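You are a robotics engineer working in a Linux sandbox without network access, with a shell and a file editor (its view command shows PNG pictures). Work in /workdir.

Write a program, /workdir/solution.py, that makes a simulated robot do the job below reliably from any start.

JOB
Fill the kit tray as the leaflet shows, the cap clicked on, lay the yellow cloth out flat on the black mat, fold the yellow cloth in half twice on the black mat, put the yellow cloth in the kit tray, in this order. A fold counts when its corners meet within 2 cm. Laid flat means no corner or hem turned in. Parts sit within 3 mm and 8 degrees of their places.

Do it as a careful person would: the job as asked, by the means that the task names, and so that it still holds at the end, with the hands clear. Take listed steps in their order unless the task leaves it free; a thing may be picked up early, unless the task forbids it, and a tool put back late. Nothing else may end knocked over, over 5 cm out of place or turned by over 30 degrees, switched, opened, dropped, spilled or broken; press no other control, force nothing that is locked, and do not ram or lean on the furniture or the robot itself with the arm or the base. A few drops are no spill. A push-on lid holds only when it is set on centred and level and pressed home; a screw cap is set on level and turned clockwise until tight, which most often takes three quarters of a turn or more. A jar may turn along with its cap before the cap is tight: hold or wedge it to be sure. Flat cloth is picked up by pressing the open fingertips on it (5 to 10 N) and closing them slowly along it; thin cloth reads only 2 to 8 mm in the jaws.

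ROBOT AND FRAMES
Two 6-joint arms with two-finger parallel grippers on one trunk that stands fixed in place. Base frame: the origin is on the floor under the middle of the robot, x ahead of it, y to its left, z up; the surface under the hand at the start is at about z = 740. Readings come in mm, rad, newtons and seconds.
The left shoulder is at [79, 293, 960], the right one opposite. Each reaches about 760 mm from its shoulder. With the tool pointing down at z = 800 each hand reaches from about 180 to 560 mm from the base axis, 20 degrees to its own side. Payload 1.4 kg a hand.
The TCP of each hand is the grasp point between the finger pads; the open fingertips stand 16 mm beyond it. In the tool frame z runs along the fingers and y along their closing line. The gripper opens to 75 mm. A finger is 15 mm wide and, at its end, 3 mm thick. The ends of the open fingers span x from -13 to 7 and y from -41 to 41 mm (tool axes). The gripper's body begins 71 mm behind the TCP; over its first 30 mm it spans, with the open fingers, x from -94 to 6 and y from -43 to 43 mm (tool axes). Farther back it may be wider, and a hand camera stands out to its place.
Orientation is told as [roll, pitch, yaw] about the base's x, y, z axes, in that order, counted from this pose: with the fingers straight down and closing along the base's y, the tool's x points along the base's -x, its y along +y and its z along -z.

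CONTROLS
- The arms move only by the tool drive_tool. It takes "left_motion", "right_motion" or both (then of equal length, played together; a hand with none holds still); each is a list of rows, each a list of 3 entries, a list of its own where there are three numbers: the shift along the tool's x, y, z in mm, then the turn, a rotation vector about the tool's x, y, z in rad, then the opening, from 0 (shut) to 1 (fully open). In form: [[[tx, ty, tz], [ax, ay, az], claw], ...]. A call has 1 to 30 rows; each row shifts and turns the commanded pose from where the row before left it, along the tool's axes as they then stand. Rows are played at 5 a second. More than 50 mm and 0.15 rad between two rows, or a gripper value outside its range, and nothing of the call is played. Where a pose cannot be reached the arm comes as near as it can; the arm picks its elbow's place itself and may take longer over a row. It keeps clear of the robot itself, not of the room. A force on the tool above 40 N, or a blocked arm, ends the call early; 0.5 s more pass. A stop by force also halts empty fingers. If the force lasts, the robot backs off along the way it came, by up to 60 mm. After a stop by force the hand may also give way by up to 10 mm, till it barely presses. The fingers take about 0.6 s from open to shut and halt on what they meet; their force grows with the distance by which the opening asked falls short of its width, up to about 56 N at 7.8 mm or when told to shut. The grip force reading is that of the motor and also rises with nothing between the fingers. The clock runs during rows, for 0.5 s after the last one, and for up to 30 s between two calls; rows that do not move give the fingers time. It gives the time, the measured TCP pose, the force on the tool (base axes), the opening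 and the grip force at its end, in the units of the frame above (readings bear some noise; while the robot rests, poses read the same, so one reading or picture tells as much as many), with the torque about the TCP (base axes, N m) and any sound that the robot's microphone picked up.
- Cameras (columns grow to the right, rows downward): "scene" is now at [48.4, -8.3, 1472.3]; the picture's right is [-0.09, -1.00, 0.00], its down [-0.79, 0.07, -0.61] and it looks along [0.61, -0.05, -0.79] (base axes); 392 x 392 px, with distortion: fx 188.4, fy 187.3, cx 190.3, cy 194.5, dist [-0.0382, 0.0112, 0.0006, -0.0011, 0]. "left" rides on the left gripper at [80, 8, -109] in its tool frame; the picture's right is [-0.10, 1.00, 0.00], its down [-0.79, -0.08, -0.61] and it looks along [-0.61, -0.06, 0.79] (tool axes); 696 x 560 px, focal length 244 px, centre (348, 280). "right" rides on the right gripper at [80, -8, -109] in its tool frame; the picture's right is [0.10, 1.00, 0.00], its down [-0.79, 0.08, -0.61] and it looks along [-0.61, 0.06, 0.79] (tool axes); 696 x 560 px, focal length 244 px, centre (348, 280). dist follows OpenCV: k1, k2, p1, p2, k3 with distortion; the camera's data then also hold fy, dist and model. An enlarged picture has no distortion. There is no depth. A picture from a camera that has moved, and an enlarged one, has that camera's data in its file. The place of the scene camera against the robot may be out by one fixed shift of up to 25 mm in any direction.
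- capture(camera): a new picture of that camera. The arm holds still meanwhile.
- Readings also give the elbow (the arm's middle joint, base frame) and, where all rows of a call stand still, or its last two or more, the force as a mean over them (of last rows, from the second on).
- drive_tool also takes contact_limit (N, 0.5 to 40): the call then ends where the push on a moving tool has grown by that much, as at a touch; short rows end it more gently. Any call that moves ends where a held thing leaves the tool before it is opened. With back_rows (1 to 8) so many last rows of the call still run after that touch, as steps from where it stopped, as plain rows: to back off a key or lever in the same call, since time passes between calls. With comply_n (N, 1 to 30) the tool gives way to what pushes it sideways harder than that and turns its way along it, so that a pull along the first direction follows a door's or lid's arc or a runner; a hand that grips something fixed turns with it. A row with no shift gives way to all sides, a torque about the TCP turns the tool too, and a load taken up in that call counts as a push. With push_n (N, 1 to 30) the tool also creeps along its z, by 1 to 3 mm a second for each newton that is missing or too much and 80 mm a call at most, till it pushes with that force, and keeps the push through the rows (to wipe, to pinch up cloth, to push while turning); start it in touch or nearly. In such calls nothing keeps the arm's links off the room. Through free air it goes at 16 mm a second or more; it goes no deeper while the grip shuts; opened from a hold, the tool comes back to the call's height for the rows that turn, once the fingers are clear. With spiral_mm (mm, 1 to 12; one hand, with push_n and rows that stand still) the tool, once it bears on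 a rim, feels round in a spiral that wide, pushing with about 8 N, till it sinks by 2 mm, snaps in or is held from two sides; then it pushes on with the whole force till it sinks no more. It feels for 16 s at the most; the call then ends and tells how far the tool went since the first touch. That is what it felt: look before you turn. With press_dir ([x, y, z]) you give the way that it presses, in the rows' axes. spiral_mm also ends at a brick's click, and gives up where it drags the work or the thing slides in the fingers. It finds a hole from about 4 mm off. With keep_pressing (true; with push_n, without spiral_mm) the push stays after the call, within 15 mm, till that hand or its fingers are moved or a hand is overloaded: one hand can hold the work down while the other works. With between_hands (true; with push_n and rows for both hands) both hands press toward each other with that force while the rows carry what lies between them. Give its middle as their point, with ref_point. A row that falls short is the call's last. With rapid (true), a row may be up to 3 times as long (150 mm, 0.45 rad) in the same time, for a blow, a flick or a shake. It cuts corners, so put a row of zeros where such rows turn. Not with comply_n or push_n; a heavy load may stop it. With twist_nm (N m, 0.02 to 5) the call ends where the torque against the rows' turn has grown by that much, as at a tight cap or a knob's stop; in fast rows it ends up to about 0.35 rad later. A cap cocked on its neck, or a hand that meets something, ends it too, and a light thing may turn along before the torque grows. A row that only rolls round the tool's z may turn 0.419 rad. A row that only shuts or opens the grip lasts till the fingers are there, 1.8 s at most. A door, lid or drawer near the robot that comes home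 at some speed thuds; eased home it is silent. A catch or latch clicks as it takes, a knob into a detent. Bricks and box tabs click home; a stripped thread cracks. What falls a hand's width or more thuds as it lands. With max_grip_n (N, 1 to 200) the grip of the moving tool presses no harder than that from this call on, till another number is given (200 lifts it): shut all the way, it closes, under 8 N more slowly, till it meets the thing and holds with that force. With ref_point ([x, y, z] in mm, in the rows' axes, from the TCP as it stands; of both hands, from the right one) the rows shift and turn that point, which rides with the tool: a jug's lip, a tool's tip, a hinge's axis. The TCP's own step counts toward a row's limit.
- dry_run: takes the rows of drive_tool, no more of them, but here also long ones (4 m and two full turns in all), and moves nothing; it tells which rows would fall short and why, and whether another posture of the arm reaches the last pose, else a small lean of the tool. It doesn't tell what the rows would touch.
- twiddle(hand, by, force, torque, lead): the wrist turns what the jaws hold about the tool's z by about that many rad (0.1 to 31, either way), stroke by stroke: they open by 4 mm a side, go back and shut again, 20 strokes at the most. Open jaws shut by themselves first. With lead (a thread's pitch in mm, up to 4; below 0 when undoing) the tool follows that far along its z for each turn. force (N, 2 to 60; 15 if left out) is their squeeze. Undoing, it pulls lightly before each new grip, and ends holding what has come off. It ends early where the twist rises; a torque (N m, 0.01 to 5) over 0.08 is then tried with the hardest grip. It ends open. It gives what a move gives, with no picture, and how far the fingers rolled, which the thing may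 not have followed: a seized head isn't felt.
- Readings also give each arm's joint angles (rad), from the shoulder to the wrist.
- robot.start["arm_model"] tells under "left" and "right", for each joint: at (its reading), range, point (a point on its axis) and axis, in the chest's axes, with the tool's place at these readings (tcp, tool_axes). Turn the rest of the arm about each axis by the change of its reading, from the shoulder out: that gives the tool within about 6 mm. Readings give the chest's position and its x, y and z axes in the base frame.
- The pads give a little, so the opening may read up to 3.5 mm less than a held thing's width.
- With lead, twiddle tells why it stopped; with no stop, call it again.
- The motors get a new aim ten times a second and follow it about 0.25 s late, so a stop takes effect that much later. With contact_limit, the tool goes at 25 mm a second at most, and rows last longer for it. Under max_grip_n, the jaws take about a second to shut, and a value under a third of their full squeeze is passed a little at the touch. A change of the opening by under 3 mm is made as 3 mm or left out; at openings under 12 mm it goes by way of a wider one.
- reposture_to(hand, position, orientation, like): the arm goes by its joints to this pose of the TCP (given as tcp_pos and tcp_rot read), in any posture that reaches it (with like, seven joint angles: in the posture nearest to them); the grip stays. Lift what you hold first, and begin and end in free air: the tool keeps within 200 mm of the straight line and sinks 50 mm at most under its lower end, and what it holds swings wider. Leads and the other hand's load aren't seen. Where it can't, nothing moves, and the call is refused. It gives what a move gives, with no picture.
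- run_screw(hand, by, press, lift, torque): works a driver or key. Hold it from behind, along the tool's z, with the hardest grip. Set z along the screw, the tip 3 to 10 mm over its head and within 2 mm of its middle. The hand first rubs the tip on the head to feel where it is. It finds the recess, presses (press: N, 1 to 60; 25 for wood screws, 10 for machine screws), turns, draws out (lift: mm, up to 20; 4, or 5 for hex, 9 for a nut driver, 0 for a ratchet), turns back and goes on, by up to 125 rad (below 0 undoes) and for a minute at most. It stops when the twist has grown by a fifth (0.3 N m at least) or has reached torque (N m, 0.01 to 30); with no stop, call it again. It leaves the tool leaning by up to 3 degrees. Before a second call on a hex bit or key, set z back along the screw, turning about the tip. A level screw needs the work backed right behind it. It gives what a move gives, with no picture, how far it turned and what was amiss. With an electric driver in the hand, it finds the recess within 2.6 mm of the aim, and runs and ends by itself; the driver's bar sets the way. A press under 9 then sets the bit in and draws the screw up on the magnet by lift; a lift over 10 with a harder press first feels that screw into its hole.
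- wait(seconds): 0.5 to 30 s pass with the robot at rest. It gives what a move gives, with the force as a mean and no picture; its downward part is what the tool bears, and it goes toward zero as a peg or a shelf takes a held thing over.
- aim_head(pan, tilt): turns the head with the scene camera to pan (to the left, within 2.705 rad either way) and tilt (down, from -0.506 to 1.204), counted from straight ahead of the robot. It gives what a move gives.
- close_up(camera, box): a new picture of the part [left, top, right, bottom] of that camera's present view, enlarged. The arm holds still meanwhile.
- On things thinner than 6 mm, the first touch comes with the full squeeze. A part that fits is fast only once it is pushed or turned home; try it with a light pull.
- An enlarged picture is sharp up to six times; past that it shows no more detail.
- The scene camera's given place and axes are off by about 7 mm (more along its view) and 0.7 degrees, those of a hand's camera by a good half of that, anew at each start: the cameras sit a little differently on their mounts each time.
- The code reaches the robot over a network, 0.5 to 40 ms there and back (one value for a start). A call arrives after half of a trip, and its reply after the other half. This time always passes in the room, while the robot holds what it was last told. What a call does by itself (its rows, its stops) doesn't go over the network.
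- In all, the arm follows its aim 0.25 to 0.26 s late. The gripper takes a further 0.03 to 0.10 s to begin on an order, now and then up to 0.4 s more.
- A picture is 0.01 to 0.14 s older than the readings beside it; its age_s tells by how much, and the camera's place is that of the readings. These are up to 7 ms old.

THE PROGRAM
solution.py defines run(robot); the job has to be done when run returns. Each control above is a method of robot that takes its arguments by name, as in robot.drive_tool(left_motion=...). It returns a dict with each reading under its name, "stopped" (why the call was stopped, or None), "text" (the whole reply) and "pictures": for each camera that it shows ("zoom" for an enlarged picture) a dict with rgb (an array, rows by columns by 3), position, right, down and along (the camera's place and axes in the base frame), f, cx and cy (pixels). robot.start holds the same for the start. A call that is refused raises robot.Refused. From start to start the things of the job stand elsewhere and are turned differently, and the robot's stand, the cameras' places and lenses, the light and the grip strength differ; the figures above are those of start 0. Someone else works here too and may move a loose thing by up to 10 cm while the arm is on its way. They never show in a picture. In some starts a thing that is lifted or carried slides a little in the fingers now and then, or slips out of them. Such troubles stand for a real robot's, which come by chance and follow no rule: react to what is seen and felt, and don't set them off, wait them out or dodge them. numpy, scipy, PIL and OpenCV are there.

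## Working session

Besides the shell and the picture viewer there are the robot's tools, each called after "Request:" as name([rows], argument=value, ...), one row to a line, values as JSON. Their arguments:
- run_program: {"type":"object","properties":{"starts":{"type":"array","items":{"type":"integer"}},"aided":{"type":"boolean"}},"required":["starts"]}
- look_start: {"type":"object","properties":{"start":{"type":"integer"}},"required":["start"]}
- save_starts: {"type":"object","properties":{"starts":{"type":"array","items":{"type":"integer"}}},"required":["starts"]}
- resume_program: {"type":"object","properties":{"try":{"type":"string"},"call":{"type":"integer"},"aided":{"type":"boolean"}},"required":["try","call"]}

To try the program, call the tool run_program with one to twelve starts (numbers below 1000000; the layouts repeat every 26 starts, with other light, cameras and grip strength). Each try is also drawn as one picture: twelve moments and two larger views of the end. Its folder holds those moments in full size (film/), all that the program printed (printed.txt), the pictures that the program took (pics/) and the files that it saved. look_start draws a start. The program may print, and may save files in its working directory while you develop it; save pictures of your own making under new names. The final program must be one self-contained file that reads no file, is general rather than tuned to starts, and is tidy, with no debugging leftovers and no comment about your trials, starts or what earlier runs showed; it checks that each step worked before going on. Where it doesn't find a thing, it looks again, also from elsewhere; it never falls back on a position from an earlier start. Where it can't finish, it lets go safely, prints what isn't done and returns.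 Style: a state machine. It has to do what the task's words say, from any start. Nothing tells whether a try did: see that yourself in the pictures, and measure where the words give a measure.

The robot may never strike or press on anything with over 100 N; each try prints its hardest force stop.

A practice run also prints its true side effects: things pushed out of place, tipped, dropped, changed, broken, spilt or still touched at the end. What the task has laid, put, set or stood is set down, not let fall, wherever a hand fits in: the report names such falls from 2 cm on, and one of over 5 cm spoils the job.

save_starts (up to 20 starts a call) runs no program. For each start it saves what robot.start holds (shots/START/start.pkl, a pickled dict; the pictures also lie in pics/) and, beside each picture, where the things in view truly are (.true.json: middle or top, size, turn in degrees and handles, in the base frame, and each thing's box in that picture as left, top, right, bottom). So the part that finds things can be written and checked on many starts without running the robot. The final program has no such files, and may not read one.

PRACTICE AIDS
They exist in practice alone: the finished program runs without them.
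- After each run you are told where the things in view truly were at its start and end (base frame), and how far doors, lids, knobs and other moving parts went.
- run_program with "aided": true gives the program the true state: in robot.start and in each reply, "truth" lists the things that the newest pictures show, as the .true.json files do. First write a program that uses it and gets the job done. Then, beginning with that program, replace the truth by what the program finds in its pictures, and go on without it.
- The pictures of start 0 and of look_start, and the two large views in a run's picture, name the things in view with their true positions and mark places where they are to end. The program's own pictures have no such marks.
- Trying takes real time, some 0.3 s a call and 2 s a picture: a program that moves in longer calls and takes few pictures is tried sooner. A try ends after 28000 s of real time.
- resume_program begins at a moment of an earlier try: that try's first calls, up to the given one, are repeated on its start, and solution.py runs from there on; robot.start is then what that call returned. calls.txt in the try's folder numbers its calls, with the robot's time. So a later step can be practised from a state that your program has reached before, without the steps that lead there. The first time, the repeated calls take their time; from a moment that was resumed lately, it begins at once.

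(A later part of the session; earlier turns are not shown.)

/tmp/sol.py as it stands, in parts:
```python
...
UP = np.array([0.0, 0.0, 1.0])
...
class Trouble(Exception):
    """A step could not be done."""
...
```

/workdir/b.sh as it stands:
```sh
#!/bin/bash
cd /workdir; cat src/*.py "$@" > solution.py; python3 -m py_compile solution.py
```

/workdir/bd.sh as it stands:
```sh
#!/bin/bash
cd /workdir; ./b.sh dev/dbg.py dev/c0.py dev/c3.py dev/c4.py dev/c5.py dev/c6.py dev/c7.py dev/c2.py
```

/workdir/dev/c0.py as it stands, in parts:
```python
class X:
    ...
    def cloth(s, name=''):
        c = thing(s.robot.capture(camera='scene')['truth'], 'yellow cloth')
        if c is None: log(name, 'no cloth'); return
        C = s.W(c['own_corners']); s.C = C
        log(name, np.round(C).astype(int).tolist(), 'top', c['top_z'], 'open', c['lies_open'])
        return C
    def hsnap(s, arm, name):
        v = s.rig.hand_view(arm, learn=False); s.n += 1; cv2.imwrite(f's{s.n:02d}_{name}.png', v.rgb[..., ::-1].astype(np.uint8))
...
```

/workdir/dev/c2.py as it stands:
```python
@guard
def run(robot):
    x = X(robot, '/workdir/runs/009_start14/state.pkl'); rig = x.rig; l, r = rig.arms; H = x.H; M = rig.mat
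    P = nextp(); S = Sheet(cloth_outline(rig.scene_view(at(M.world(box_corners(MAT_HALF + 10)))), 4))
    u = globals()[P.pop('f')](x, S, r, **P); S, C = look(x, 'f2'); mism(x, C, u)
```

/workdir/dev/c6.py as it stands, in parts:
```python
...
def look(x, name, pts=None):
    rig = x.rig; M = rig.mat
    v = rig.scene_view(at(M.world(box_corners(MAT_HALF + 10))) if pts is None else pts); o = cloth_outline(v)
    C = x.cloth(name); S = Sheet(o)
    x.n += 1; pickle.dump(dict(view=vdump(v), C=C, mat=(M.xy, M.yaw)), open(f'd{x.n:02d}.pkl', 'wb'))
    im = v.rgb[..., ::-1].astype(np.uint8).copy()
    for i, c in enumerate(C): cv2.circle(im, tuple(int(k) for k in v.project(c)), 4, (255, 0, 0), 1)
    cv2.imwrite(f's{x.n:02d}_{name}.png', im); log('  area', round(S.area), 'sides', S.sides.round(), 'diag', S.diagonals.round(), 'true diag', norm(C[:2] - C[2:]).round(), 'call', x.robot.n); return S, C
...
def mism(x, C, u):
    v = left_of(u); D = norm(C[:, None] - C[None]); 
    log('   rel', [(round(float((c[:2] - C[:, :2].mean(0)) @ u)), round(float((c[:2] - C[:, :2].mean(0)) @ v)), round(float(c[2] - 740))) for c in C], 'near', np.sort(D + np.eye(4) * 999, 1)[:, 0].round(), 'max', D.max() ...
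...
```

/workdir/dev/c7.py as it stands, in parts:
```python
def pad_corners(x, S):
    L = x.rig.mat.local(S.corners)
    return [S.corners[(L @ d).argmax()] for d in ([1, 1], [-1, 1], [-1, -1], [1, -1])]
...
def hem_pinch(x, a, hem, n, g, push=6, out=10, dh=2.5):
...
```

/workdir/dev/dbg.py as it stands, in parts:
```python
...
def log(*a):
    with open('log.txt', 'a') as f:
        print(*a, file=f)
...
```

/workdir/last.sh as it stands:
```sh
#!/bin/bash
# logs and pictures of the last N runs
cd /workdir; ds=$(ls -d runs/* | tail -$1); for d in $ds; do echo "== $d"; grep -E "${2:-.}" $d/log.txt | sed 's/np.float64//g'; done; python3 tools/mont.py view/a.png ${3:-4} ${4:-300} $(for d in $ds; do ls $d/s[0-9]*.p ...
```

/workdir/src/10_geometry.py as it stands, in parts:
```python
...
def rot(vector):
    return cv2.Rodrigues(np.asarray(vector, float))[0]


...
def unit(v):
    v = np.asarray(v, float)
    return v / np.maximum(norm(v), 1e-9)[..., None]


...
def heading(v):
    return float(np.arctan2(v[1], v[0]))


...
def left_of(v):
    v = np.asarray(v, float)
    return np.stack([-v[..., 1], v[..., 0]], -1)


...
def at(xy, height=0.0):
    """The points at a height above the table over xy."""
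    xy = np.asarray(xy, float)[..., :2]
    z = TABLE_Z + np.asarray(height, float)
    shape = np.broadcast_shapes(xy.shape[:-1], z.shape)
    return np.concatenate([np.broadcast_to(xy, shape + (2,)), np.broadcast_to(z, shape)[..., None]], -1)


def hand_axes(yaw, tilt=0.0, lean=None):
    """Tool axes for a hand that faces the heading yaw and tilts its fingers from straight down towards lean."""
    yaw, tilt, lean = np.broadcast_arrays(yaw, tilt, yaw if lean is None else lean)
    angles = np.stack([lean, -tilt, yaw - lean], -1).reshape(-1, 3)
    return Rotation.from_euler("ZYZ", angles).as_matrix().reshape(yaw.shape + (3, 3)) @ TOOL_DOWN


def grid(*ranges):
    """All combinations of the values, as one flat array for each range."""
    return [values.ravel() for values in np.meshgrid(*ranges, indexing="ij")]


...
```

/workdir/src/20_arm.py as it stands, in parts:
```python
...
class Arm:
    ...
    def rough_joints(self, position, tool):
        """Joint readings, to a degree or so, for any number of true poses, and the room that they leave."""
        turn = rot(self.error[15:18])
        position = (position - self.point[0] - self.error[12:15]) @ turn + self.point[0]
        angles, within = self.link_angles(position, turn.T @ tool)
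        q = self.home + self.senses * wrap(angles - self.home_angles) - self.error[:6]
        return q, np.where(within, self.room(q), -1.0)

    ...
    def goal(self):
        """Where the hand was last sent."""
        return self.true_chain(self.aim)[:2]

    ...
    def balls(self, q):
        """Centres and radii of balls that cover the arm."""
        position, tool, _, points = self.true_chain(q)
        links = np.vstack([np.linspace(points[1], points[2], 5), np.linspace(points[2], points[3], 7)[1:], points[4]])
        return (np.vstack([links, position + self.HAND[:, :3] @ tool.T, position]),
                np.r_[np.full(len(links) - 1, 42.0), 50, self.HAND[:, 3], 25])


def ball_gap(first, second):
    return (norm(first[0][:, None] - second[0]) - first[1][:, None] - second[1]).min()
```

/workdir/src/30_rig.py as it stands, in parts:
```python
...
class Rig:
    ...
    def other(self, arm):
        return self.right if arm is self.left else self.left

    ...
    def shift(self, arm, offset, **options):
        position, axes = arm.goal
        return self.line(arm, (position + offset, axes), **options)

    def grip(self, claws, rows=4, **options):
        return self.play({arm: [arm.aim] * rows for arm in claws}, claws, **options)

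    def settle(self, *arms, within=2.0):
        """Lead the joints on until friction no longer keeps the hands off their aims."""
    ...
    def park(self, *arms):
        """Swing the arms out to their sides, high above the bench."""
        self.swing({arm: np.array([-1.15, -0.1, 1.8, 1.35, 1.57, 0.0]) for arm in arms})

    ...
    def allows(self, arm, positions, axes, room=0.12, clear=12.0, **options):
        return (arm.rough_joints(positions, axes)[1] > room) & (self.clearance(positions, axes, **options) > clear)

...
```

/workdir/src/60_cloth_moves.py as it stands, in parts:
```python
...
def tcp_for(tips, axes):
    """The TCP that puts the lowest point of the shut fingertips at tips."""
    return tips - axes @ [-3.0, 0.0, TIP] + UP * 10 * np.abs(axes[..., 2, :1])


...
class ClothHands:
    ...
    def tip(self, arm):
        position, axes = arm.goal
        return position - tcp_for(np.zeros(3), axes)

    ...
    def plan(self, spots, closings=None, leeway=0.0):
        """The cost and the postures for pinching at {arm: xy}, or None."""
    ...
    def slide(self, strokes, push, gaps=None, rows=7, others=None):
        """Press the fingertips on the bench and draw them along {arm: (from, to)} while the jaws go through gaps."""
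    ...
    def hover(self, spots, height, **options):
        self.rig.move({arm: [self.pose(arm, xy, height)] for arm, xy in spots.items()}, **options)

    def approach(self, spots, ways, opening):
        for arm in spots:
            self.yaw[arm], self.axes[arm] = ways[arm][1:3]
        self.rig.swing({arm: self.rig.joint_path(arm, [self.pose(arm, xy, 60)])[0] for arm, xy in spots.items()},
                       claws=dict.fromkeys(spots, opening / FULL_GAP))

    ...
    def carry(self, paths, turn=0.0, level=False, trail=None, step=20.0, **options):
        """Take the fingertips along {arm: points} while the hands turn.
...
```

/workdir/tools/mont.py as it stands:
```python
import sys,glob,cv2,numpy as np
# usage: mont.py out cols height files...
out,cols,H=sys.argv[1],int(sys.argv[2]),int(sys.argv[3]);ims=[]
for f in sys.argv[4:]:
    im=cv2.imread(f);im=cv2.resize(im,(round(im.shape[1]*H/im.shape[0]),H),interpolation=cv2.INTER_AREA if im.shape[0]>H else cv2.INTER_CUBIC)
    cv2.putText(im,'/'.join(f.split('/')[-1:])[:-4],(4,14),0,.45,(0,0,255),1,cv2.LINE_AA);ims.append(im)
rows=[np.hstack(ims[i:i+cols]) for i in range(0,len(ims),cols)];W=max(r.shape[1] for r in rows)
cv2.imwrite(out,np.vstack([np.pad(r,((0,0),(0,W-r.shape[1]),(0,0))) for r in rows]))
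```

Request:
resume_program(try="runs/050_start14", call=383, aided=true)

```text
start 14: the program ran to its end; ended at 688 s after 31 calls; force stops 0; side effects: none; picture: runs/082_start14/film.png
truly, at the start (base frame, mm): screen spray middle [640.0, -219.0, 784.0], turned -47.0 degrees; dust brush middle [585.0, -173.0, 776.0], turned 101.0 degrees; swab tube middle [591.0, -88.0, 773.0], turned 122.0 degrees; spray cap middle [489.0, -113.0, 753.0], turned 57.0 degrees; yellow cloth middle [362.0, 198.0, 759.0], its own corners [[320.0, 298.0, 741.0], [368.0, 220.0, 741.0], [449.0, 172.0, 757.0], [278.0, 156.0, 741.0]], 30% lying open; black mat top [422.0, -135.0, 740.0], turned -90.0 degrees; kit tray top [545.0, 154.0, 744.0], turned -90.0 degrees; kit tray middle [545.0, 185.0, 755.0], turned -90.0 degrees; thumb nut middle [555.0, -355.0, 745.0], turned -90.0 degrees; thumb nut middle [607.0, -355.0, 745.0], turned -90.0 degrees; face plate middle [635.0, -470.0, 755.0], turned -90.0 degrees; panel rest middle [635.0, -470.0, 746.0], turned -90.0 degrees
truly, at the end (base frame, mm): screen spray middle [370.0, -478.0, 784.0], turned -85.0 degrees; dust brush middle [298.0, -479.0, 776.0], turned 49.0 degrees; swab tube middle [359.0, -549.0, 773.0], turned 61.0 degrees; spray cap middle [300.0, -551.0, 753.0], turned -3.0 degrees; yellow cloth middle [367.0, -417.0, 749.0], its own corners [[428.0, -469.0, 741.0], [447.0, -455.0, 745.0], [400.0, -420.0, 751.0], [386.0, -431.0, 747.0]], 25% lying open; black mat top [422.0, -135.0, 740.0], turned -90.0 degrees; kit tray top [553.0, 162.0, 744.0], turned -89.0 degrees
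```

Request:
resume_program(try="runs/050_start14", call=383, aided=true)

```text
start 14: the program ran to its end; ended at 688 s after 31 calls; force stops 0; side effects: none; picture: runs/083_start14/film.png
truly, at the start (base frame, mm): screen spray middle [640.0, -219.0, 784.0], turned -47.0 degrees; dust brush middle [585.0, -173.0, 776.0], turned 101.0 degrees; swab tube middle [591.0, -88.0, 773.0], turned 122.0 degrees; spray cap middle [489.0, -113.0, 753.0], turned 57.0 degrees; yellow cloth middle [362.0, 198.0, 759.0], its own corners [[320.0, 298.0, 741.0], [368.0, 220.0, 741.0], [449.0, 172.0, 757.0], [278.0, 156.0, 741.0]], 30% lying open; black mat top [422.0, -135.0, 740.0], turned -90.0 degrees; kit tray top [545.0, 154.0, 744.0], turned -90.0 degrees; kit tray middle [545.0, 185.0, 755.0], turned -90.0 degrees; thumb nut middle [555.0, -355.0, 745.0], turned -90.0 degrees; thumb nut middle [607.0, -355.0, 745.0], turned -90.0 degrees; face plate middle [635.0, -470.0, 755.0], turned -90.0 degrees; panel rest middle [635.0, -470.0, 746.0], turned -90.0 degrees
truly, at the end (base frame, mm): screen spray middle [370.0, -478.0, 784.0], turned -85.0 degrees; dust brush middle [298.0, -479.0, 776.0], turned 49.0 degrees; swab tube middle [359.0, -549.0, 773.0], turned 61.0 degrees; spray cap middle [300.0, -551.0, 753.0], turned -3.0 degrees; yellow cloth middle [443.0, -265.0, 745.0], its own corners [[495.0, -334.0, 754.0], [491.0, -331.0, 749.0], [486.0, -313.0, 764.0], [479.0, -336.0, 749.0]], 26% lying open; black mat top [422.0, -135.0, 740.0], turned -90.0 degrees; kit tray top [553.0, 162.0, 744.0], turned -89.0 degrees
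```

```bash
cd /workdir; ./last.sh 3 "PARAMS|   rel|pinch [0-9]|pinched|CRASH|Error|Trouble|from tip" 3 330
```

```text
== runs/081_start14
PARAMS f='foldD', push=10, g=42, side=45
pinched 6.5 [-2.7  8.2]
corner from tip [[30.0, 8.0, 5.0], [23.0, 15.0, 13.0]]
corner from tip [[37.0, 7.0, 3.0], [28.0, -7.0, 14.0]]
corner from tip [[33.0, 12.0, 19.0], [29.0, 1.0, 23.0]] [-0.02  0.66 -0.75]
   rel [(-6, 5, 3), (-5, 2, 2), (-2, 3, 20), (14, -9, 16)] near [ 3.  3. 18. 20.] max 27.0
   rel [(-9, 5, 3), (-9, 2, 2), (2, 3, 20), (16, -9, 10)] near [ 3.  3. 20. 21.] max 29.0
== runs/082_start14
PARAMS f='foldD', push=10, g=42, side=60, open=.15
pinched 7.8 [-1.9  9.1]
corner from tip [[40.0, 7.0, 12.0], [32.0, 15.0, 21.0]]
corner from tip [[44.0, -6.0, 6.0], [37.0, -12.0, 22.0]]
corner from tip [[42.0, 9.0, 19.0], [38.0, -2.0, 32.0]] [-0.02  0.66 -0.75]
   rel [(8, 21, 1), (-12, 31, 2), (-9, -23, 9), (13, -29, 5)] near [23. 23. 23. 23.] max 65.0
CRASH core/numeric.py", line 1300, in roll
numpy.exceptions.AxisError: axis 0 is out of bounds for array of dimension 0
== runs/083_start14
PARAMS f='foldD', push=10, g=36, side=52, open=.5
pinched 5.7 [-2.3  7.2]
corner from tip [[40.0, 4.0, 2.0], [26.0, 17.0, 19.0]]
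corner from tip [[43.0, 2.0, -4.0], [33.0, -9.0, 18.0]]
corner from tip [[39.0, 22.0, 12.0], [36.0, -2.0, 27.0]] [-0.02  0.66 -0.75]
   rel [(8, 8, 14), (6, 3, 9), (-27, -5, 25), (12, -7, 11)] near [ 7.  7. 38. 12.] max 41.0
   rel [(6, 7, 14), (3, 3, 9), (-16, -1, 24), (7, -9, 9)] near [ 7.  7. 24. 13.] max 28.0
```

View /workdir/view/a.png

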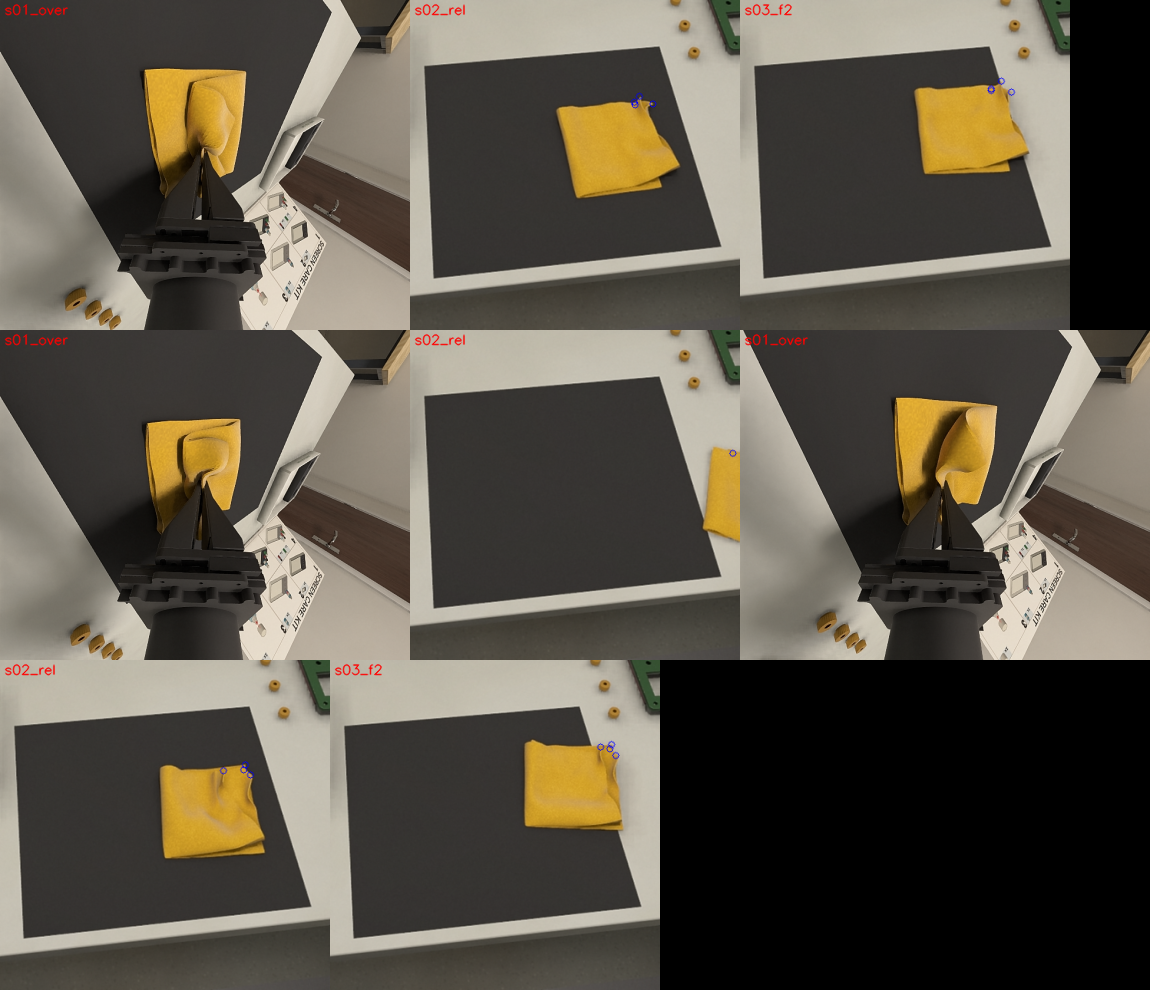

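```bash
cd /workdir; cat >> dev/c7.py <<'E'
def iron(x, a, p, d, length=65, push=5, roll=.035):
    H = x.H; rig = x.rig; plan = H.plan({a: p + d * length / 2}, {a: d}, .2); _, yaw, R0, _ = plan[1][a]; y = unit(R0[:2, 1]); y = y * np.sign(y @ d)
    R = rot(np.r_[-left_of(y), 0] * roll) @ R0
    H.approach({a: p}, {a: (0, yaw, R)}, 0)
    H.hover({a: p}, 24); rig.settle(a, within=2.5); H.hover({a: p}, 4, step=6); H.slide({a: (p, p)}, push, rows=2)
    e = p + y * (length / 2 + 3); H.slide({a: (p, e)}, push, (0, length)); H.hover({a: e}, 6); H.hover({a: e}, 50)
def foldD(x, S, a, g=42, side=45, top=105, open=.3, short=10, push=10):
    rig = x.rig; H = x.H; M = rig.mat; fl, nl, nr, fr = pad_corners(x, S); c0, c1 = (fl, fr) if a is rig.right else (fr, fl); n = unit(c1 - c0); b = left_of(n) * a.side
    C = x.cloth('before'); mv = np.argsort((C[:, :2] - c0) @ n); rel = lambda C: (C[mv[:2]] - H.tip(a)).round().tolist()
    near = np.abs((S.outline - c0) @ b - side) < 12; hem = c0 + b * side; hem = hem + n * (((S.outline - hem) @ n)[near].min() + 2)
    p = hem_pinch(x, a, hem, n, g, push, dh=2); C = x.cloth('pinch')
    q = C[mv[2:], :2].mean(0) + b * (side - 8) - n * (g + short)
    P = lambda s, h: at(p + (q - p) * s, h)
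    H.carry({a: [P(.08, 45), P(.3, top * .9), P(.6, top), P(.85, top * .6), P(1, 12)]}, trail=-n)
    rig.grip({a: open}, 4); z = a.goal[1][:, 2]; rig.shift(a, -z * 15 + np.r_[n, 0] * 35, step=8); rig.shift(a, UP * 50); rig.park(a)
    S, C = look(x, 'rel'); mism(x, C, n); d = unit(n - b * .4); iron(x, a, C[mv[2:], :2].mean(0) - d * 62 + b * 8, d, 70); rig.park(a)
    return n
def transport(x, S, a, g=52, side=35, edge='right'):
    rig = x.rig; H = x.H; fl, nl, nr, fr = pad_corners(x, S)
    n, b = (unit(fl - fr + nl - nr), unit(nr - fr + nl - fl))[::1 if edge == 'right' else -1]
    hem = fr + b * side; near = np.abs((S.outline - hem) @ b) < 12; hem = hem + n * (((S.outline - hem) @ n)[near].min() + 2)
    p = hem_pinch(x, a, hem, n, g, 10, 8, dh=4.3); mism(x, x.cloth('pinch'), -n)
    P = lambda k, h: at(p + n * k, h)
    H.carry({a: [P(30, 60), P(70, 130), P(140, 130)]}, trail=n * 0); mism(x, x.cloth('hang'), -n); x.hsnap(a, 'hang')
    H.carry({a: [P(130, 85), P(70, 25), P(40, 10)]}, level=True); mism(x, x.cloth('laid'), -n)
    rig.grip({a: .4}, 3); rig.shift(a, UP * 60); rig.park(a); S, C = look(x, 'rel'); mism(x, C, -n)
    d = unit(-n - b * .4); iron(x, a, P(40, 0)[:2] + n * 15, d, 72); rig.park(a); return -n
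def chain(x, S, a, **k):
    n = foldD(x, S, a, **k); S, C = look(x, 'f2'); mism(x, C, n); return transport(x, S, a)
E
./bd.sh; cat > dev/queue.txt <<'E'
f='chain'
f='chain', side=52, g=40, short=6
E
```

```text
(no output)
```

Request:
resume_program(try="runs/050_start14", call=383, aided=true)

```text
start 14: the program ran to its end; ended at 727 s after 53 calls; force stops 0; side effects: none; picture: runs/084_start14/film.png
truly, at the start (base frame, mm): screen spray middle [640.0, -219.0, 784.0], turned -47.0 degrees; dust brush middle [585.0, -173.0, 776.0], turned 101.0 degrees; swab tube middle [591.0, -88.0, 773.0], turned 122.0 degrees; spray cap middle [489.0, -113.0, 753.0], turned 57.0 degrees; yellow cloth middle [362.0, 198.0, 759.0], its own corners [[320.0, 298.0, 741.0], [368.0, 220.0, 741.0], [449.0, 172.0, 757.0], [278.0, 156.0, 741.0]], 30% lying open; black mat top [422.0, -135.0, 740.0], turned -90.0 degrees; kit tray top [545.0, 154.0, 744.0], turned -90.0 degrees; kit tray middle [545.0, 185.0, 755.0], turned -90.0 degrees; thumb nut middle [555.0, -355.0, 745.0], turned -90.0 degrees; thumb nut middle [607.0, -355.0, 745.0], turned -90.0 degrees; face plate middle [635.0, -470.0, 755.0], turned -90.0 degrees; panel rest middle [635.0, -470.0, 746.0], turned -90.0 degrees
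truly, at the end (base frame, mm): screen spray middle [370.0, -478.0, 784.0], turned -85.0 degrees; dust brush middle [298.0, -479.0, 776.0], turned 49.0 degrees; swab tube middle [359.0, -549.0, 773.0], turned 61.0 degrees; spray cap middle [300.0, -551.0, 753.0], turned -3.0 degrees; yellow cloth middle [424.0, -144.0, 748.0], its own corners [[470.0, -213.0, 745.0], [468.0, -211.0, 743.0], [451.0, -184.0, 769.0], [431.0, -203.0, 748.0]], 24% lying open; black mat top [422.0, -135.0, 740.0], turned -90.0 degrees; kit tray top [553.0, 162.0, 744.0], turned -89.0 degrees
```

Request:
resume_program(try="runs/050_start14", call=383, aided=true)

```text
start 14: the program ran to its end; ended at 731 s after 57 calls; force stops 0; side effects: none; picture: runs/085_start14/film.png
truly, at the start (base frame, mm): screen spray middle [640.0, -219.0, 784.0], turned -47.0 degrees; dust brush middle [585.0, -173.0, 776.0], turned 101.0 degrees; swab tube middle [591.0, -88.0, 773.0], turned 122.0 degrees; spray cap middle [489.0, -113.0, 753.0], turned 57.0 degrees; yellow cloth middle [362.0, 198.0, 759.0], its own corners [[320.0, 298.0, 741.0], [368.0, 220.0, 741.0], [449.0, 172.0, 757.0], [278.0, 156.0, 741.0]], 30% lying open; black mat top [422.0, -135.0, 740.0], turned -90.0 degrees; kit tray top [545.0, 154.0, 744.0], turned -90.0 degrees; kit tray middle [545.0, 185.0, 755.0], turned -90.0 degrees; thumb nut middle [555.0, -355.0, 745.0], turned -90.0 degrees; thumb nut middle [607.0, -355.0, 745.0], turned -90.0 degrees; face plate middle [635.0, -470.0, 755.0], turned -90.0 degrees; panel rest middle [635.0, -470.0, 746.0], turned -90.0 degrees
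truly, at the end (base frame, mm): screen spray middle [370.0, -478.0, 784.0], turned -85.0 degrees; dust brush middle [298.0, -479.0, 776.0], turned 49.0 degrees; swab tube middle [359.0, -549.0, 773.0], turned 61.0 degrees; spray cap middle [300.0, -551.0, 753.0], turned -3.0 degrees; yellow cloth middle [449.0, -215.0, 746.0], its own corners [[505.0, -272.0, 741.0], [488.0, -270.0, 741.0], [506.0, -267.0, 761.0], [495.0, -280.0, 748.0]], 26% lying open; black mat top [422.0, -135.0, 740.0], turned -90.0 degrees; kit tray top [553.0, 162.0, 744.0], turned -89.0 degrees
```

```bash
cd /workdir; ./last.sh 2 "PARAMS|   rel|pinch [0-9]|pinched|CRASH|Error|Trouble|from tip" 5 330
```

```text
== runs/084_start14
PARAMS f='chain'
pinched 6.4 [-1.9  8.1]
   rel [(10, 18, 12), (8, 10, 8), (-20, -11, 38), (3, -16, 19)] near [ 9.  9. 30. 29.] max 49.0
   rel [(7, 19, 8), (7, 15, 5), (-14, -14, 21), (0, -20, 15)] near [ 5.  5. 16. 16.] max 42.0
pinched 7.2 [ -6.3 -11.1]
   rel [(3, 22, 24), (-1, 12, 18), (-4, -12, 29), (2, -22, 33)] near [12. 12. 13. 13.] max 45.0
   rel [(3, 22, 142), (-1, 12, 136), (-4, -12, 147), (2, -23, 150)] near [12. 12. 13. 13.] max 46.0
   rel [(3, 22, 23), (-1, 12, 17), (-4, -12, 28), (2, -22, 32)] near [12. 12. 13. 13.] max 45.0
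   rel [(9, 18, 9), (9, 11, 8), (-17, -7, 39), (0, -22, 23)] near [ 7.  7. 28. 28.] max 47.0
   rel [(10, 15, 5), (8, 13, 3), (-19, -4, 29), (1, -24, 8)] near [ 3.  3. 35. 35.] max 42.0
== runs/085_start14
PARAMS f='chain', side=52, g=40, short=6
pinched 6.7 [-0.8 10. ]
   rel [(2, 2, 13), (2, -3, 9), (-11, 4, 23), (6, -4, 14)] near [ 6.  6. 16.  6.] max 20.0
   rel [(1, 1, 6), (2, -3, 5), (-8, 5, 16), (5, -3, 8)] near [ 4.  4. 14.  4.] max 17.0
pinched 6.9 [-4.2 -8.6]
   rel [(2, 3, 18), (0, -4, 14), (-4, 5, 45), (1, -3, 50)] near [ 8.  8. 11. 11.] max 36.0
   rel [(-1, 2, 128), (-4, -4, 124), (-1, 5, 156), (5, -4, 160)] near [ 8.  8. 12. 12.] max 37.0
   rel [(2, 2, 18), (0, -4, 13), (-4, 5, 45), (1, -3, 50)] near [ 8.  8. 11. 11.] max 37.0
   rel [(-1, 4, 5), (-1, -8, 1), (-7, 9, 24), (8, -5, 14)] near [13. 13. 21. 16.] max 29.0
   rel [(0, 6, 1), (-2, -11, 1), (-5, 7, 21), (8, -3, 8)] near [15. 14. 21. 14.] max 27.0
```

View /workdir/view/a.png

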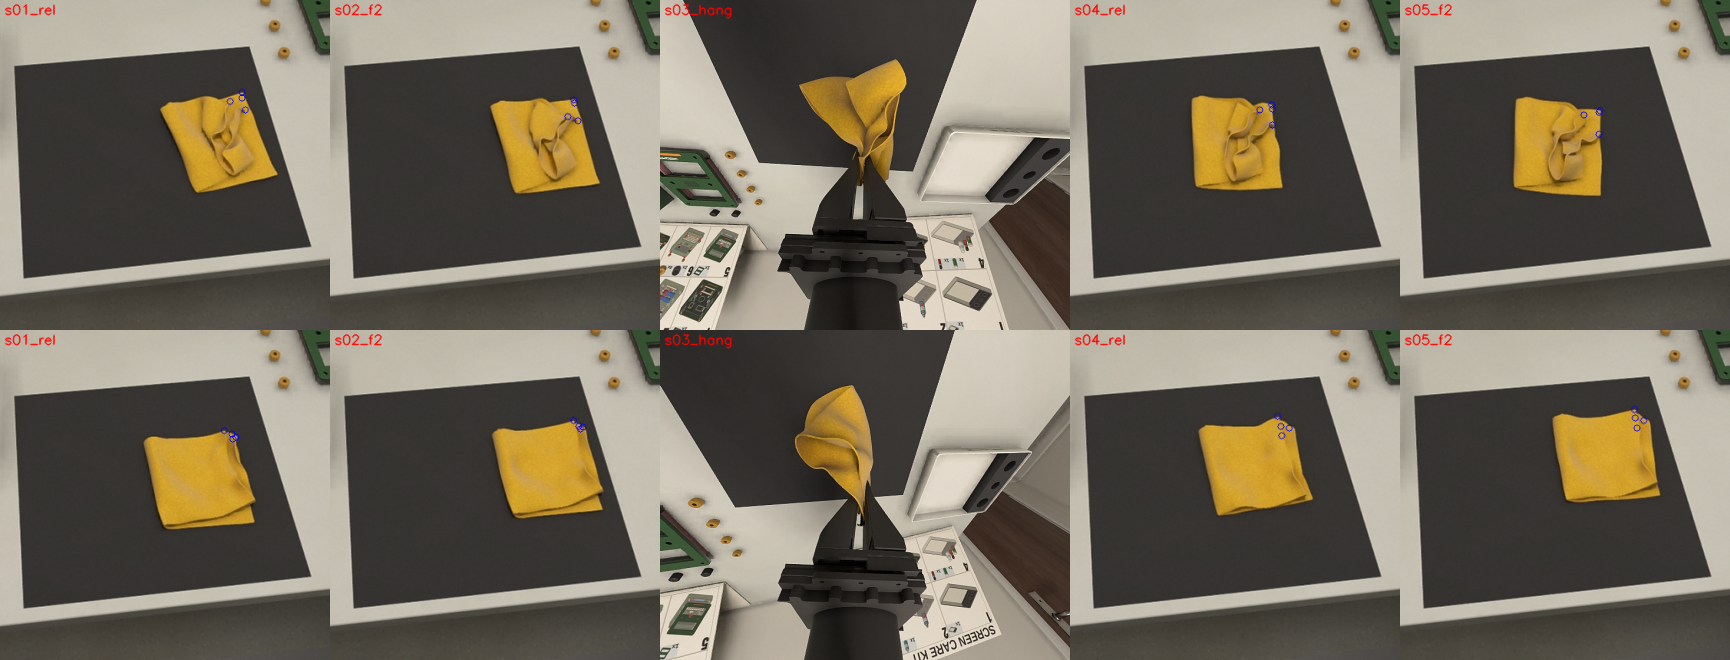

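```bash
cd /workdir; cat >> dev/c7.py <<'E'
def foldZ(x, S, a, g=44, side=35, push=10, short=0, laid=110):
    rig = x.rig; H = x.H; M = rig.mat; fl, nl, nr, fr = pad_corners(x, S); c0, c1 = (fl, fr) if a is rig.right else (fr, fl); n = unit(c1 - c0); b = left_of(n) * -a.side * -1
    b = unit(nl + nr - fl - fr)
    C = x.cloth('before'); mv = np.argsort((C[:, :2] - c0) @ n); rel = lambda C: (C[mv[:2]] - H.tip(a)).round().tolist()
    near = np.abs((S.outline - c0) @ b - side) < 12; hem = c0 + b * side; hem = hem + n * (((S.outline - hem) @ n)[near].min() + 2)
    p = hem_pinch(x, a, hem, n, g, push, dh=2); C = x.cloth('pinch'); log('corner from tip', rel(C)); L = 250 - g
    P = lambda k, h: at(p + n * k, h)
    H.carry({a: [P(15, 70), P(60, 170), P(40, L + 30), P(-10, L + 30)]}, trail=n * 0); C = x.cloth('hang'); log('free from tip', (C[mv[2:]] - H.tip(a)).round().tolist()); x.hsnap(a, 'hang')
    H.carry({a: [P(20, L - 10), P(70, L - 50), P(20 + laid + 40, L - laid + 10)]}, trail=n * 0); C = x.cloth('half'); log('free', C[mv[2:]].round().tolist()); x.hsnap(a, 'half')
    off = (C[mv[:2], :2].mean(0) - H.tip(a)[:2]) @ b
    q = C[mv[2:], :2].mean(0) - b * off + n * (g + short); s = H.tip(a)
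    H.carry({a: [at(s[:2] * .6 + q * .4, 80), at(s[:2] * .25 + q * .75, 45), at(q, 10)]}, level=True); C = x.cloth('laid'); mism(x, C, -n); x.hsnap(a, 'laid')
    rig.grip({a: .4}, 3); rig.shift(a, UP * 60); rig.park(a); S, C = look(x, 'rel'); mism(x, C, -n)
    d = unit(-n - b * .4); iron(x, a, q + n * 15, d, 72); rig.park(a); return -n
E
./bd.sh; cat > dev/queue.txt <<'E'
f='foldZ'
f='foldZ', side=50
E
```

```text
(no output)
```

Request:
resume_program(try="runs/050_start14", call=383, aided=true)

```text
start 14: the program ran to its end; ended at 699 s after 36 calls; force stops 0; side effects: none; picture: runs/086_start14/film.png
truly, at the start (base frame, mm): screen spray middle [640.0, -219.0, 784.0], turned -47.0 degrees; dust brush middle [585.0, -173.0, 776.0], turned 101.0 degrees; swab tube middle [591.0, -88.0, 773.0], turned 122.0 degrees; spray cap middle [489.0, -113.0, 753.0], turned 57.0 degrees; yellow cloth middle [362.0, 198.0, 759.0], its own corners [[320.0, 298.0, 741.0], [368.0, 220.0, 741.0], [449.0, 172.0, 757.0], [278.0, 156.0, 741.0]], 30% lying open; black mat top [422.0, -135.0, 740.0], turned -90.0 degrees; kit tray top [545.0, 154.0, 744.0], turned -90.0 degrees; kit tray middle [545.0, 185.0, 755.0], turned -90.0 degrees; thumb nut middle [555.0, -355.0, 745.0], turned -90.0 degrees; thumb nut middle [607.0, -355.0, 745.0], turned -90.0 degrees; face plate middle [635.0, -470.0, 755.0], turned -90.0 degrees; panel rest middle [635.0, -470.0, 746.0], turned -90.0 degrees
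truly, at the end (base frame, mm): screen spray middle [370.0, -478.0, 784.0], turned -85.0 degrees; dust brush middle [298.0, -479.0, 776.0], turned 49.0 degrees; swab tube middle [359.0, -549.0, 773.0], turned 61.0 degrees; spray cap middle [300.0, -551.0, 753.0], turned -3.0 degrees; yellow cloth middle [498.0, -108.0, 747.0], its own corners [[546.0, -19.0, 743.0], [510.0, -20.0, 741.0], [530.0, -51.0, 746.0], [526.0, -54.0, 758.0]], 30% lying open; black mat top [422.0, -135.0, 740.0], turned -90.0 degrees; kit tray top [553.0, 162.0, 744.0], turned -89.0 degrees
```

Request:
resume_program(try="runs/050_start14", call=383, aided=true)

```text
start 14: the program ran to its end; ended at 698 s after 36 calls; force stops 0; side effects: none; picture: runs/087_start14/film.png
truly, at the start (base frame, mm): screen spray middle [640.0, -219.0, 784.0], turned -47.0 degrees; dust brush middle [585.0, -173.0, 776.0], turned 101.0 degrees; swab tube middle [591.0, -88.0, 773.0], turned 122.0 degrees; spray cap middle [489.0, -113.0, 753.0], turned 57.0 degrees; yellow cloth middle [362.0, 198.0, 759.0], its own corners [[320.0, 298.0, 741.0], [368.0, 220.0, 741.0], [449.0, 172.0, 757.0], [278.0, 156.0, 741.0]], 30% lying open; black mat top [422.0, -135.0, 740.0], turned -90.0 degrees; kit tray top [545.0, 154.0, 744.0], turned -90.0 degrees; kit tray middle [545.0, 185.0, 755.0], turned -90.0 degrees; thumb nut middle [555.0, -355.0, 745.0], turned -90.0 degrees; thumb nut middle [607.0, -355.0, 745.0], turned -90.0 degrees; face plate middle [635.0, -470.0, 755.0], turned -90.0 degrees; panel rest middle [635.0, -470.0, 746.0], turned -90.0 degrees
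truly, at the end (base frame, mm): screen spray middle [370.0, -478.0, 784.0], turned -85.0 degrees; dust brush middle [298.0, -479.0, 776.0], turned 49.0 degrees; swab tube middle [359.0, -549.0, 773.0], turned 61.0 degrees; spray cap middle [300.0, -551.0, 753.0], turned -3.0 degrees; yellow cloth middle [449.0, -134.0, 749.0], its own corners [[518.0, -75.0, 743.0], [483.0, -60.0, 741.0], [500.0, -89.0, 748.0], [505.0, -80.0, 753.0]], 28% lying open; black mat top [422.0, -135.0, 740.0], turned -90.0 degrees; kit tray top [553.0, 162.0, 744.0], turned -89.0 degrees
```

```bash
cd /workdir; ./last.sh 2 "PARAMS|   rel|pinch [0-9]|pinched|CRASH|Error|Trouble|from tip|free" 5 290
```

```text
== runs/086_start14
PARAMS f='foldZ'
pinched 7.0 [-3.7  9.4]
corner from tip [[20.0, 3.0, 6.0], [3.0, 2.0, 19.0]]
free from tip [[76.0, 6.0, -208.0], [98.0, -12.0, -198.0]]
free [[501.0, -41.0, 741.0], [536.0, -56.0, 743.0]]
   rel [(37, -19, 3), (38, 18, 1), (-37, -8, 23), (-38, 9, 37)] near [37. 37. 22. 22.] max 87.0
   rel [(20, -19, 3), (20, 17, 1), (-17, -4, 7), (-23, 5, 21)] near [36. 36. 18. 18.] max 52.0
   rel [(16, -18, 3), (17, 18, 1), (-15, -2, 6), (-18, 3, 18)] near [36. 36. 13. 13.] max 43.0
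== runs/087_start14
PARAMS f='foldZ', side=50
pinched 7.8 [-3.3  9.9]
corner from tip [[33.0, 7.0, 5.0], [25.0, 17.0, 16.0]]
free from tip [[72.0, 11.0, -215.0], [79.0, -18.0, -211.0]]
free [[478.0, -37.0, 741.0], [512.0, -51.0, 744.0]]
   rel [(13, -18, 4), (27, 16, 1), (-24, -2, 18), (-16, 4, 31)] near [37. 37. 17. 17.] max 56.0
   rel [(7, -16, 4), (21, 17, 1), (-19, -2, 13), (-9, 1, 24)] near [31. 37. 15. 15.] max 45.0
   rel [(1, -17, 3), (17, 18, 1), (-13, 2, 8), (-4, -3, 13)] near [17. 32. 11. 11.] max 38.0
```

View /workdir/view/a.png

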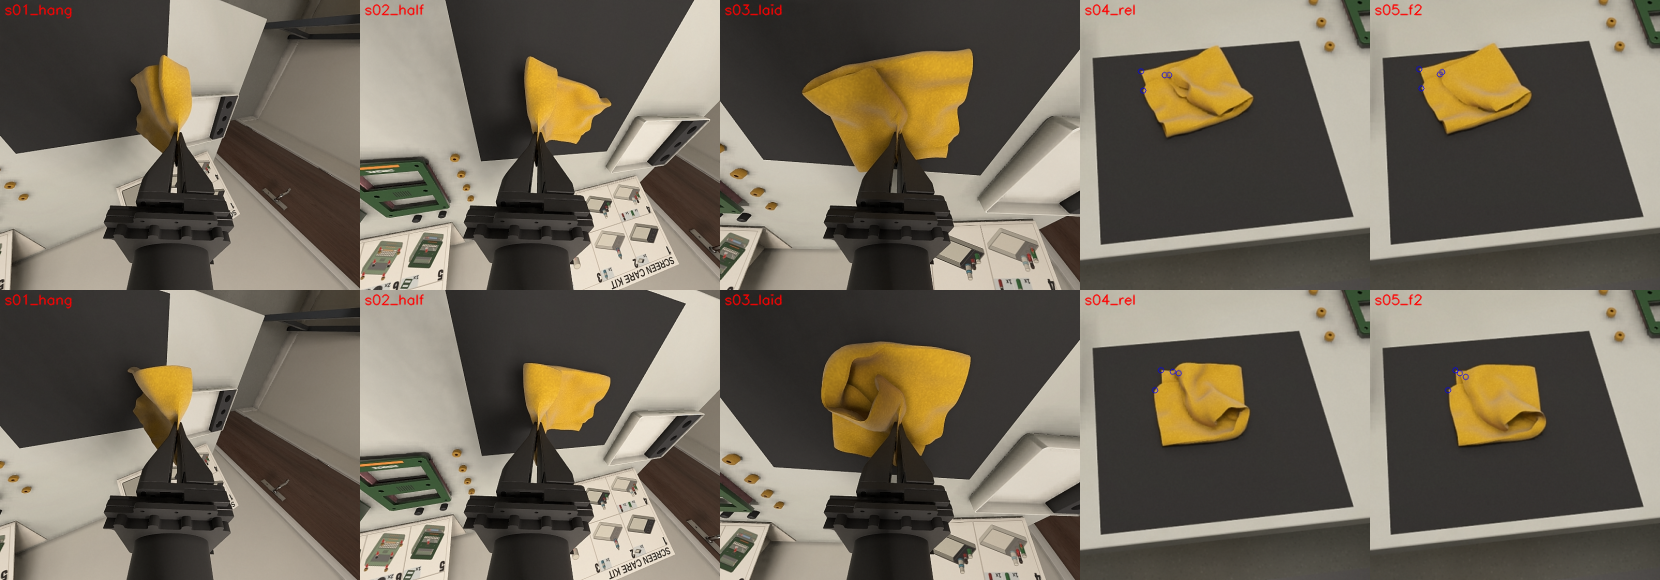

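```bash
cd /workdir; cat >> dev/c7.py <<'E'
def pin(x, a, p, push=6):
    rig = x.rig; H = x.H; o = rig.other(a); out = heading(p - a.base)
    yaw, tilt, lean = grid(out + np.arange(-5, 6) * .3, np.arange(0, 1.0, .1), out + np.arange(-4, 5) * .3); R = hand_axes(yaw, tilt, lean)
    good = np.all([rig.allows(a, tcp_for(at(p, h), R), R) for h in (0, 70)], 0); cost = tilt + .1 * (yaw - out) ** 2; J = a.rough_joints(tcp_for(at(p), R), R)[0]
    for i in sorted(np.flatnonzero(good), key=cost.__getitem__):
        gap = ball_gap(a.balls(J[i]), o.balls(o.aim))
        if gap > 12: break
    else: raise Trouble('no pin')
    log('pin', (yaw[i] - out).round(2), tilt[i], (lean[i] - out).round(2), gap)
    H.approach({a: p}, {a: (0, yaw[i], R[i])}, 0); H.hover({a: p}, 30); rig.settle(a, within=3); H.hover({a: p}, 4, step=7); H.slide({a: (p, p)}, push, rows=2)
def foldD(x, S, a, g=42, side=50, top=105, open=.17, short=0, push=10, lat=5, ironing=True):
    rig = x.rig; H = x.H; M = rig.mat; fl, nl, nr, fr = pad_corners(x, S); c0, c1 = (fl, fr) if a is rig.right else (fr, fl); n = unit(c1 - c0); b = left_of(n) * a.side
    C = x.cloth('before'); mv = np.argsort((C[:, :2] - c0) @ n); rel = lambda C: (C[mv[:2]] - H.tip(a)).round().tolist()
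    near = np.abs((S.outline - c0) @ b - side) < 12; hem = c0 + b * side; hem = hem + n * (((S.outline - hem) @ n)[near].min() + 2)
    p = hem_pinch(x, a, hem, n, g, push, dh=2); C = x.cloth('pinch')
    q = C[mv[2:], :2].mean(0) + b * (side - lat) - n * (g + short)
    P = lambda s, h: at(p + (q - p) * s, h)
    H.carry({a: [P(.08, 45), P(.3, top * .9), P(.6, top), P(.85, top * .6), P(1, 12)]}, trail=-n); x.hsnap(a, 'over')
    o = rig.other(a); pp = q - n * (125 - g - 25); pin(x, o, pp); x.hsnap(a, 'pinned')
    rig.grip({a: open}, 3); rig.shift(a, np.r_[n, 0] * 65, step=8); rig.grip({a: .5}, 2); rig.shift(a, UP * 50); H.hover({o: pp}, 6); H.hover({o: pp}, 60); rig.park(a, o)
    if ironing:
        S, C = look(x, 'rel'); mism(x, C, n); d = unit(n - b * .4); iron(x, a, C[mv[2:], :2].mean(0) - d * 62 + b * 8, d, 70); rig.park(a)
    return n
E
./bd.sh; cat > dev/queue.txt <<'E'
f='foldD'
f='foldD', side=42, short=6
f='foldD', side=58, short=6, g=46
E
```

```text
(no output)
```

Request:
resume_program(try="runs/050_start14", call=383, aided=true)

```text
start 14: the program ran to its end; ended at 712 s after 43 calls; force stops 0; side effects: none; picture: runs/088_start14/film.png
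truly, at the start (base frame, mm): screen spray middle [640.0, -219.0, 784.0], turned -47.0 degrees; dust brush middle [585.0, -173.0, 776.0], turned 101.0 degrees; swab tube middle [591.0, -88.0, 773.0], turned 122.0 degrees; spray cap middle [489.0, -113.0, 753.0], turned 57.0 degrees; yellow cloth middle [362.0, 198.0, 759.0], its own corners [[320.0, 298.0, 741.0], [368.0, 220.0, 741.0], [449.0, 172.0, 757.0], [278.0, 156.0, 741.0]], 30% lying open; black mat top [422.0, -135.0, 740.0], turned -90.0 degrees; kit tray top [545.0, 154.0, 744.0], turned -90.0 degrees; kit tray middle [545.0, 185.0, 755.0], turned -90.0 degrees; thumb nut middle [555.0, -355.0, 745.0], turned -90.0 degrees; thumb nut middle [607.0, -355.0, 745.0], turned -90.0 degrees; face plate middle [635.0, -470.0, 755.0], turned -90.0 degrees; panel rest middle [635.0, -470.0, 746.0], turned -90.0 degrees
truly, at the end (base frame, mm): screen spray middle [370.0, -478.0, 784.0], turned -85.0 degrees; dust brush middle [298.0, -479.0, 776.0], turned 49.0 degrees; swab tube middle [359.0, -549.0, 773.0], turned 61.0 degrees; spray cap middle [300.0, -551.0, 753.0], turned -3.0 degrees; yellow cloth middle [429.0, -209.0, 745.0], its own corners [[472.0, -289.0, 746.0], [467.0, -289.0, 745.0], [469.0, -260.0, 756.0], [456.0, -295.0, 755.0]], 28% lying open; black mat top [422.0, -135.0, 740.0], turned -90.0 degrees; kit tray top [553.0, 162.0, 744.0], turned -89.0 degrees
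```

Request:
resume_program(try="runs/050_start14", call=383, aided=true)

```text
start 14: the program ran to its end; ended at 712 s after 43 calls; force stops 0; side effects: none; picture: runs/089_start14/film.png
truly, at the start (base frame, mm): screen spray middle [640.0, -219.0, 784.0], turned -47.0 degrees; dust brush middle [585.0, -173.0, 776.0], turned 101.0 degrees; swab tube middle [591.0, -88.0, 773.0], turned 122.0 degrees; spray cap middle [489.0, -113.0, 753.0], turned 57.0 degrees; yellow cloth middle [362.0, 198.0, 759.0], its own corners [[320.0, 298.0, 741.0], [368.0, 220.0, 741.0], [449.0, 172.0, 757.0], [278.0, 156.0, 741.0]], 30% lying open; black mat top [422.0, -135.0, 740.0], turned -90.0 degrees; kit tray top [545.0, 154.0, 744.0], turned -90.0 degrees; kit tray middle [545.0, 185.0, 755.0], turned -90.0 degrees; thumb nut middle [555.0, -355.0, 745.0], turned -90.0 degrees; thumb nut middle [607.0, -355.0, 745.0], turned -90.0 degrees; face plate middle [635.0, -470.0, 755.0], turned -90.0 degrees; panel rest middle [635.0, -470.0, 746.0], turned -90.0 degrees
truly, at the end (base frame, mm): screen spray middle [370.0, -478.0, 784.0], turned -85.0 degrees; dust brush middle [298.0, -479.0, 776.0], turned 49.0 degrees; swab tube middle [359.0, -549.0, 773.0], turned 61.0 degrees; spray cap middle [300.0, -551.0, 753.0], turned -3.0 degrees; yellow cloth middle [431.0, -218.0, 745.0], its own corners [[489.0, -281.0, 747.0], [485.0, -282.0, 746.0], [488.0, -273.0, 752.0], [468.0, -288.0, 750.0]], 26% lying open; black mat top [422.0, -135.0, 740.0], turned -90.0 degrees; kit tray top [553.0, 162.0, 744.0], turned -89.0 degrees
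```

Request:
resume_program(try="runs/050_start14", call=383, aided=true)

```text
start 14: the program ran to its end; ended at 713 s after 39 calls; force stops 0; side effects: none; picture: runs/090_start14/film.png
truly, at the start (base frame, mm): screen spray middle [640.0, -219.0, 784.0], turned -47.0 degrees; dust brush middle [585.0, -173.0, 776.0], turned 101.0 degrees; swab tube middle [591.0, -88.0, 773.0], turned 122.0 degrees; spray cap middle [489.0, -113.0, 753.0], turned 57.0 degrees; yellow cloth middle [362.0, 198.0, 759.0], its own corners [[320.0, 298.0, 741.0], [368.0, 220.0, 741.0], [449.0, 172.0, 757.0], [278.0, 156.0, 741.0]], 30% lying open; black mat top [422.0, -135.0, 740.0], turned -90.0 degrees; kit tray top [545.0, 154.0, 744.0], turned -90.0 degrees; kit tray middle [545.0, 185.0, 755.0], turned -90.0 degrees; thumb nut middle [555.0, -355.0, 745.0], turned -90.0 degrees; thumb nut middle [607.0, -355.0, 745.0], turned -90.0 degrees; face plate middle [635.0, -470.0, 755.0], turned -90.0 degrees; panel rest middle [635.0, -470.0, 746.0], turned -90.0 degrees
truly, at the end (base frame, mm): screen spray middle [370.0, -478.0, 784.0], turned -85.0 degrees; dust brush middle [298.0, -479.0, 776.0], turned 49.0 degrees; swab tube middle [359.0, -549.0, 773.0], turned 61.0 degrees; spray cap middle [300.0, -551.0, 753.0], turned -3.0 degrees; yellow cloth middle [433.0, -226.0, 745.0], its own corners [[494.0, -290.0, 747.0], [487.0, -293.0, 746.0], [491.0, -274.0, 754.0], [473.0, -292.0, 750.0]], 27% lying open; black mat top [422.0, -135.0, 740.0], turned -90.0 degrees; kit tray top [553.0, 162.0, 744.0], turned -89.0 degrees
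```

```bash
cd /workdir; ./last.sh 3 "PARAMS|   rel|pin [-0-9]|pinched|CRASH|Error|Trouble|from tip|free" 4 290
```

```text
== runs/088_start14
PARAMS f='foldD'
pinched 8.4 [-3.5 10.1]
pin 0.0 0.4 0.0 19.865205755784586
   rel [(13, 4, 8), (12, 0, 5), (-23, 5, 22), (-1, -9, 31)] near [ 5.  5. 28. 28.] max 39.0
   rel [(6, 6, 6), (6, 1, 5), (-23, 4, 16), (11, -10, 15)] near [ 5.  5. 31. 16.] max 37.0
== runs/089_start14
PARAMS f='foldD', side=42, short=6
pinched 6.7 [-2.2  8. ]
pin 0.0 0.4 -0.3 23.207156582099643
   rel [(1, 5, 11), (1, 1, 8), (-10, 7, 16), (9, -13, 8)] near [ 5.  5. 12. 17.] max 29.0
   rel [(0, 6, 7), (1, 2, 6), (-8, 6, 12), (7, -15, 10)] near [ 4.  4.  9. 18.] max 25.0
== runs/090_start14
PARAMS f='foldD', side=58, short=6, g=46
pinched 4.3 [-1.7 11.1]
pin 0.0 0.4 -0.3 20.21655557236943
   rel [(6, 8, 9), (8, 0, 8), (-22, 5, 23), (7, -12, 14)] near [ 8.  8. 32. 13.] max 34.0
   rel [(3, 8, 7), (6, 1, 6), (-13, 5, 14), (4, -13, 10)] near [ 8.  8. 18. 15.] max 26.0
```

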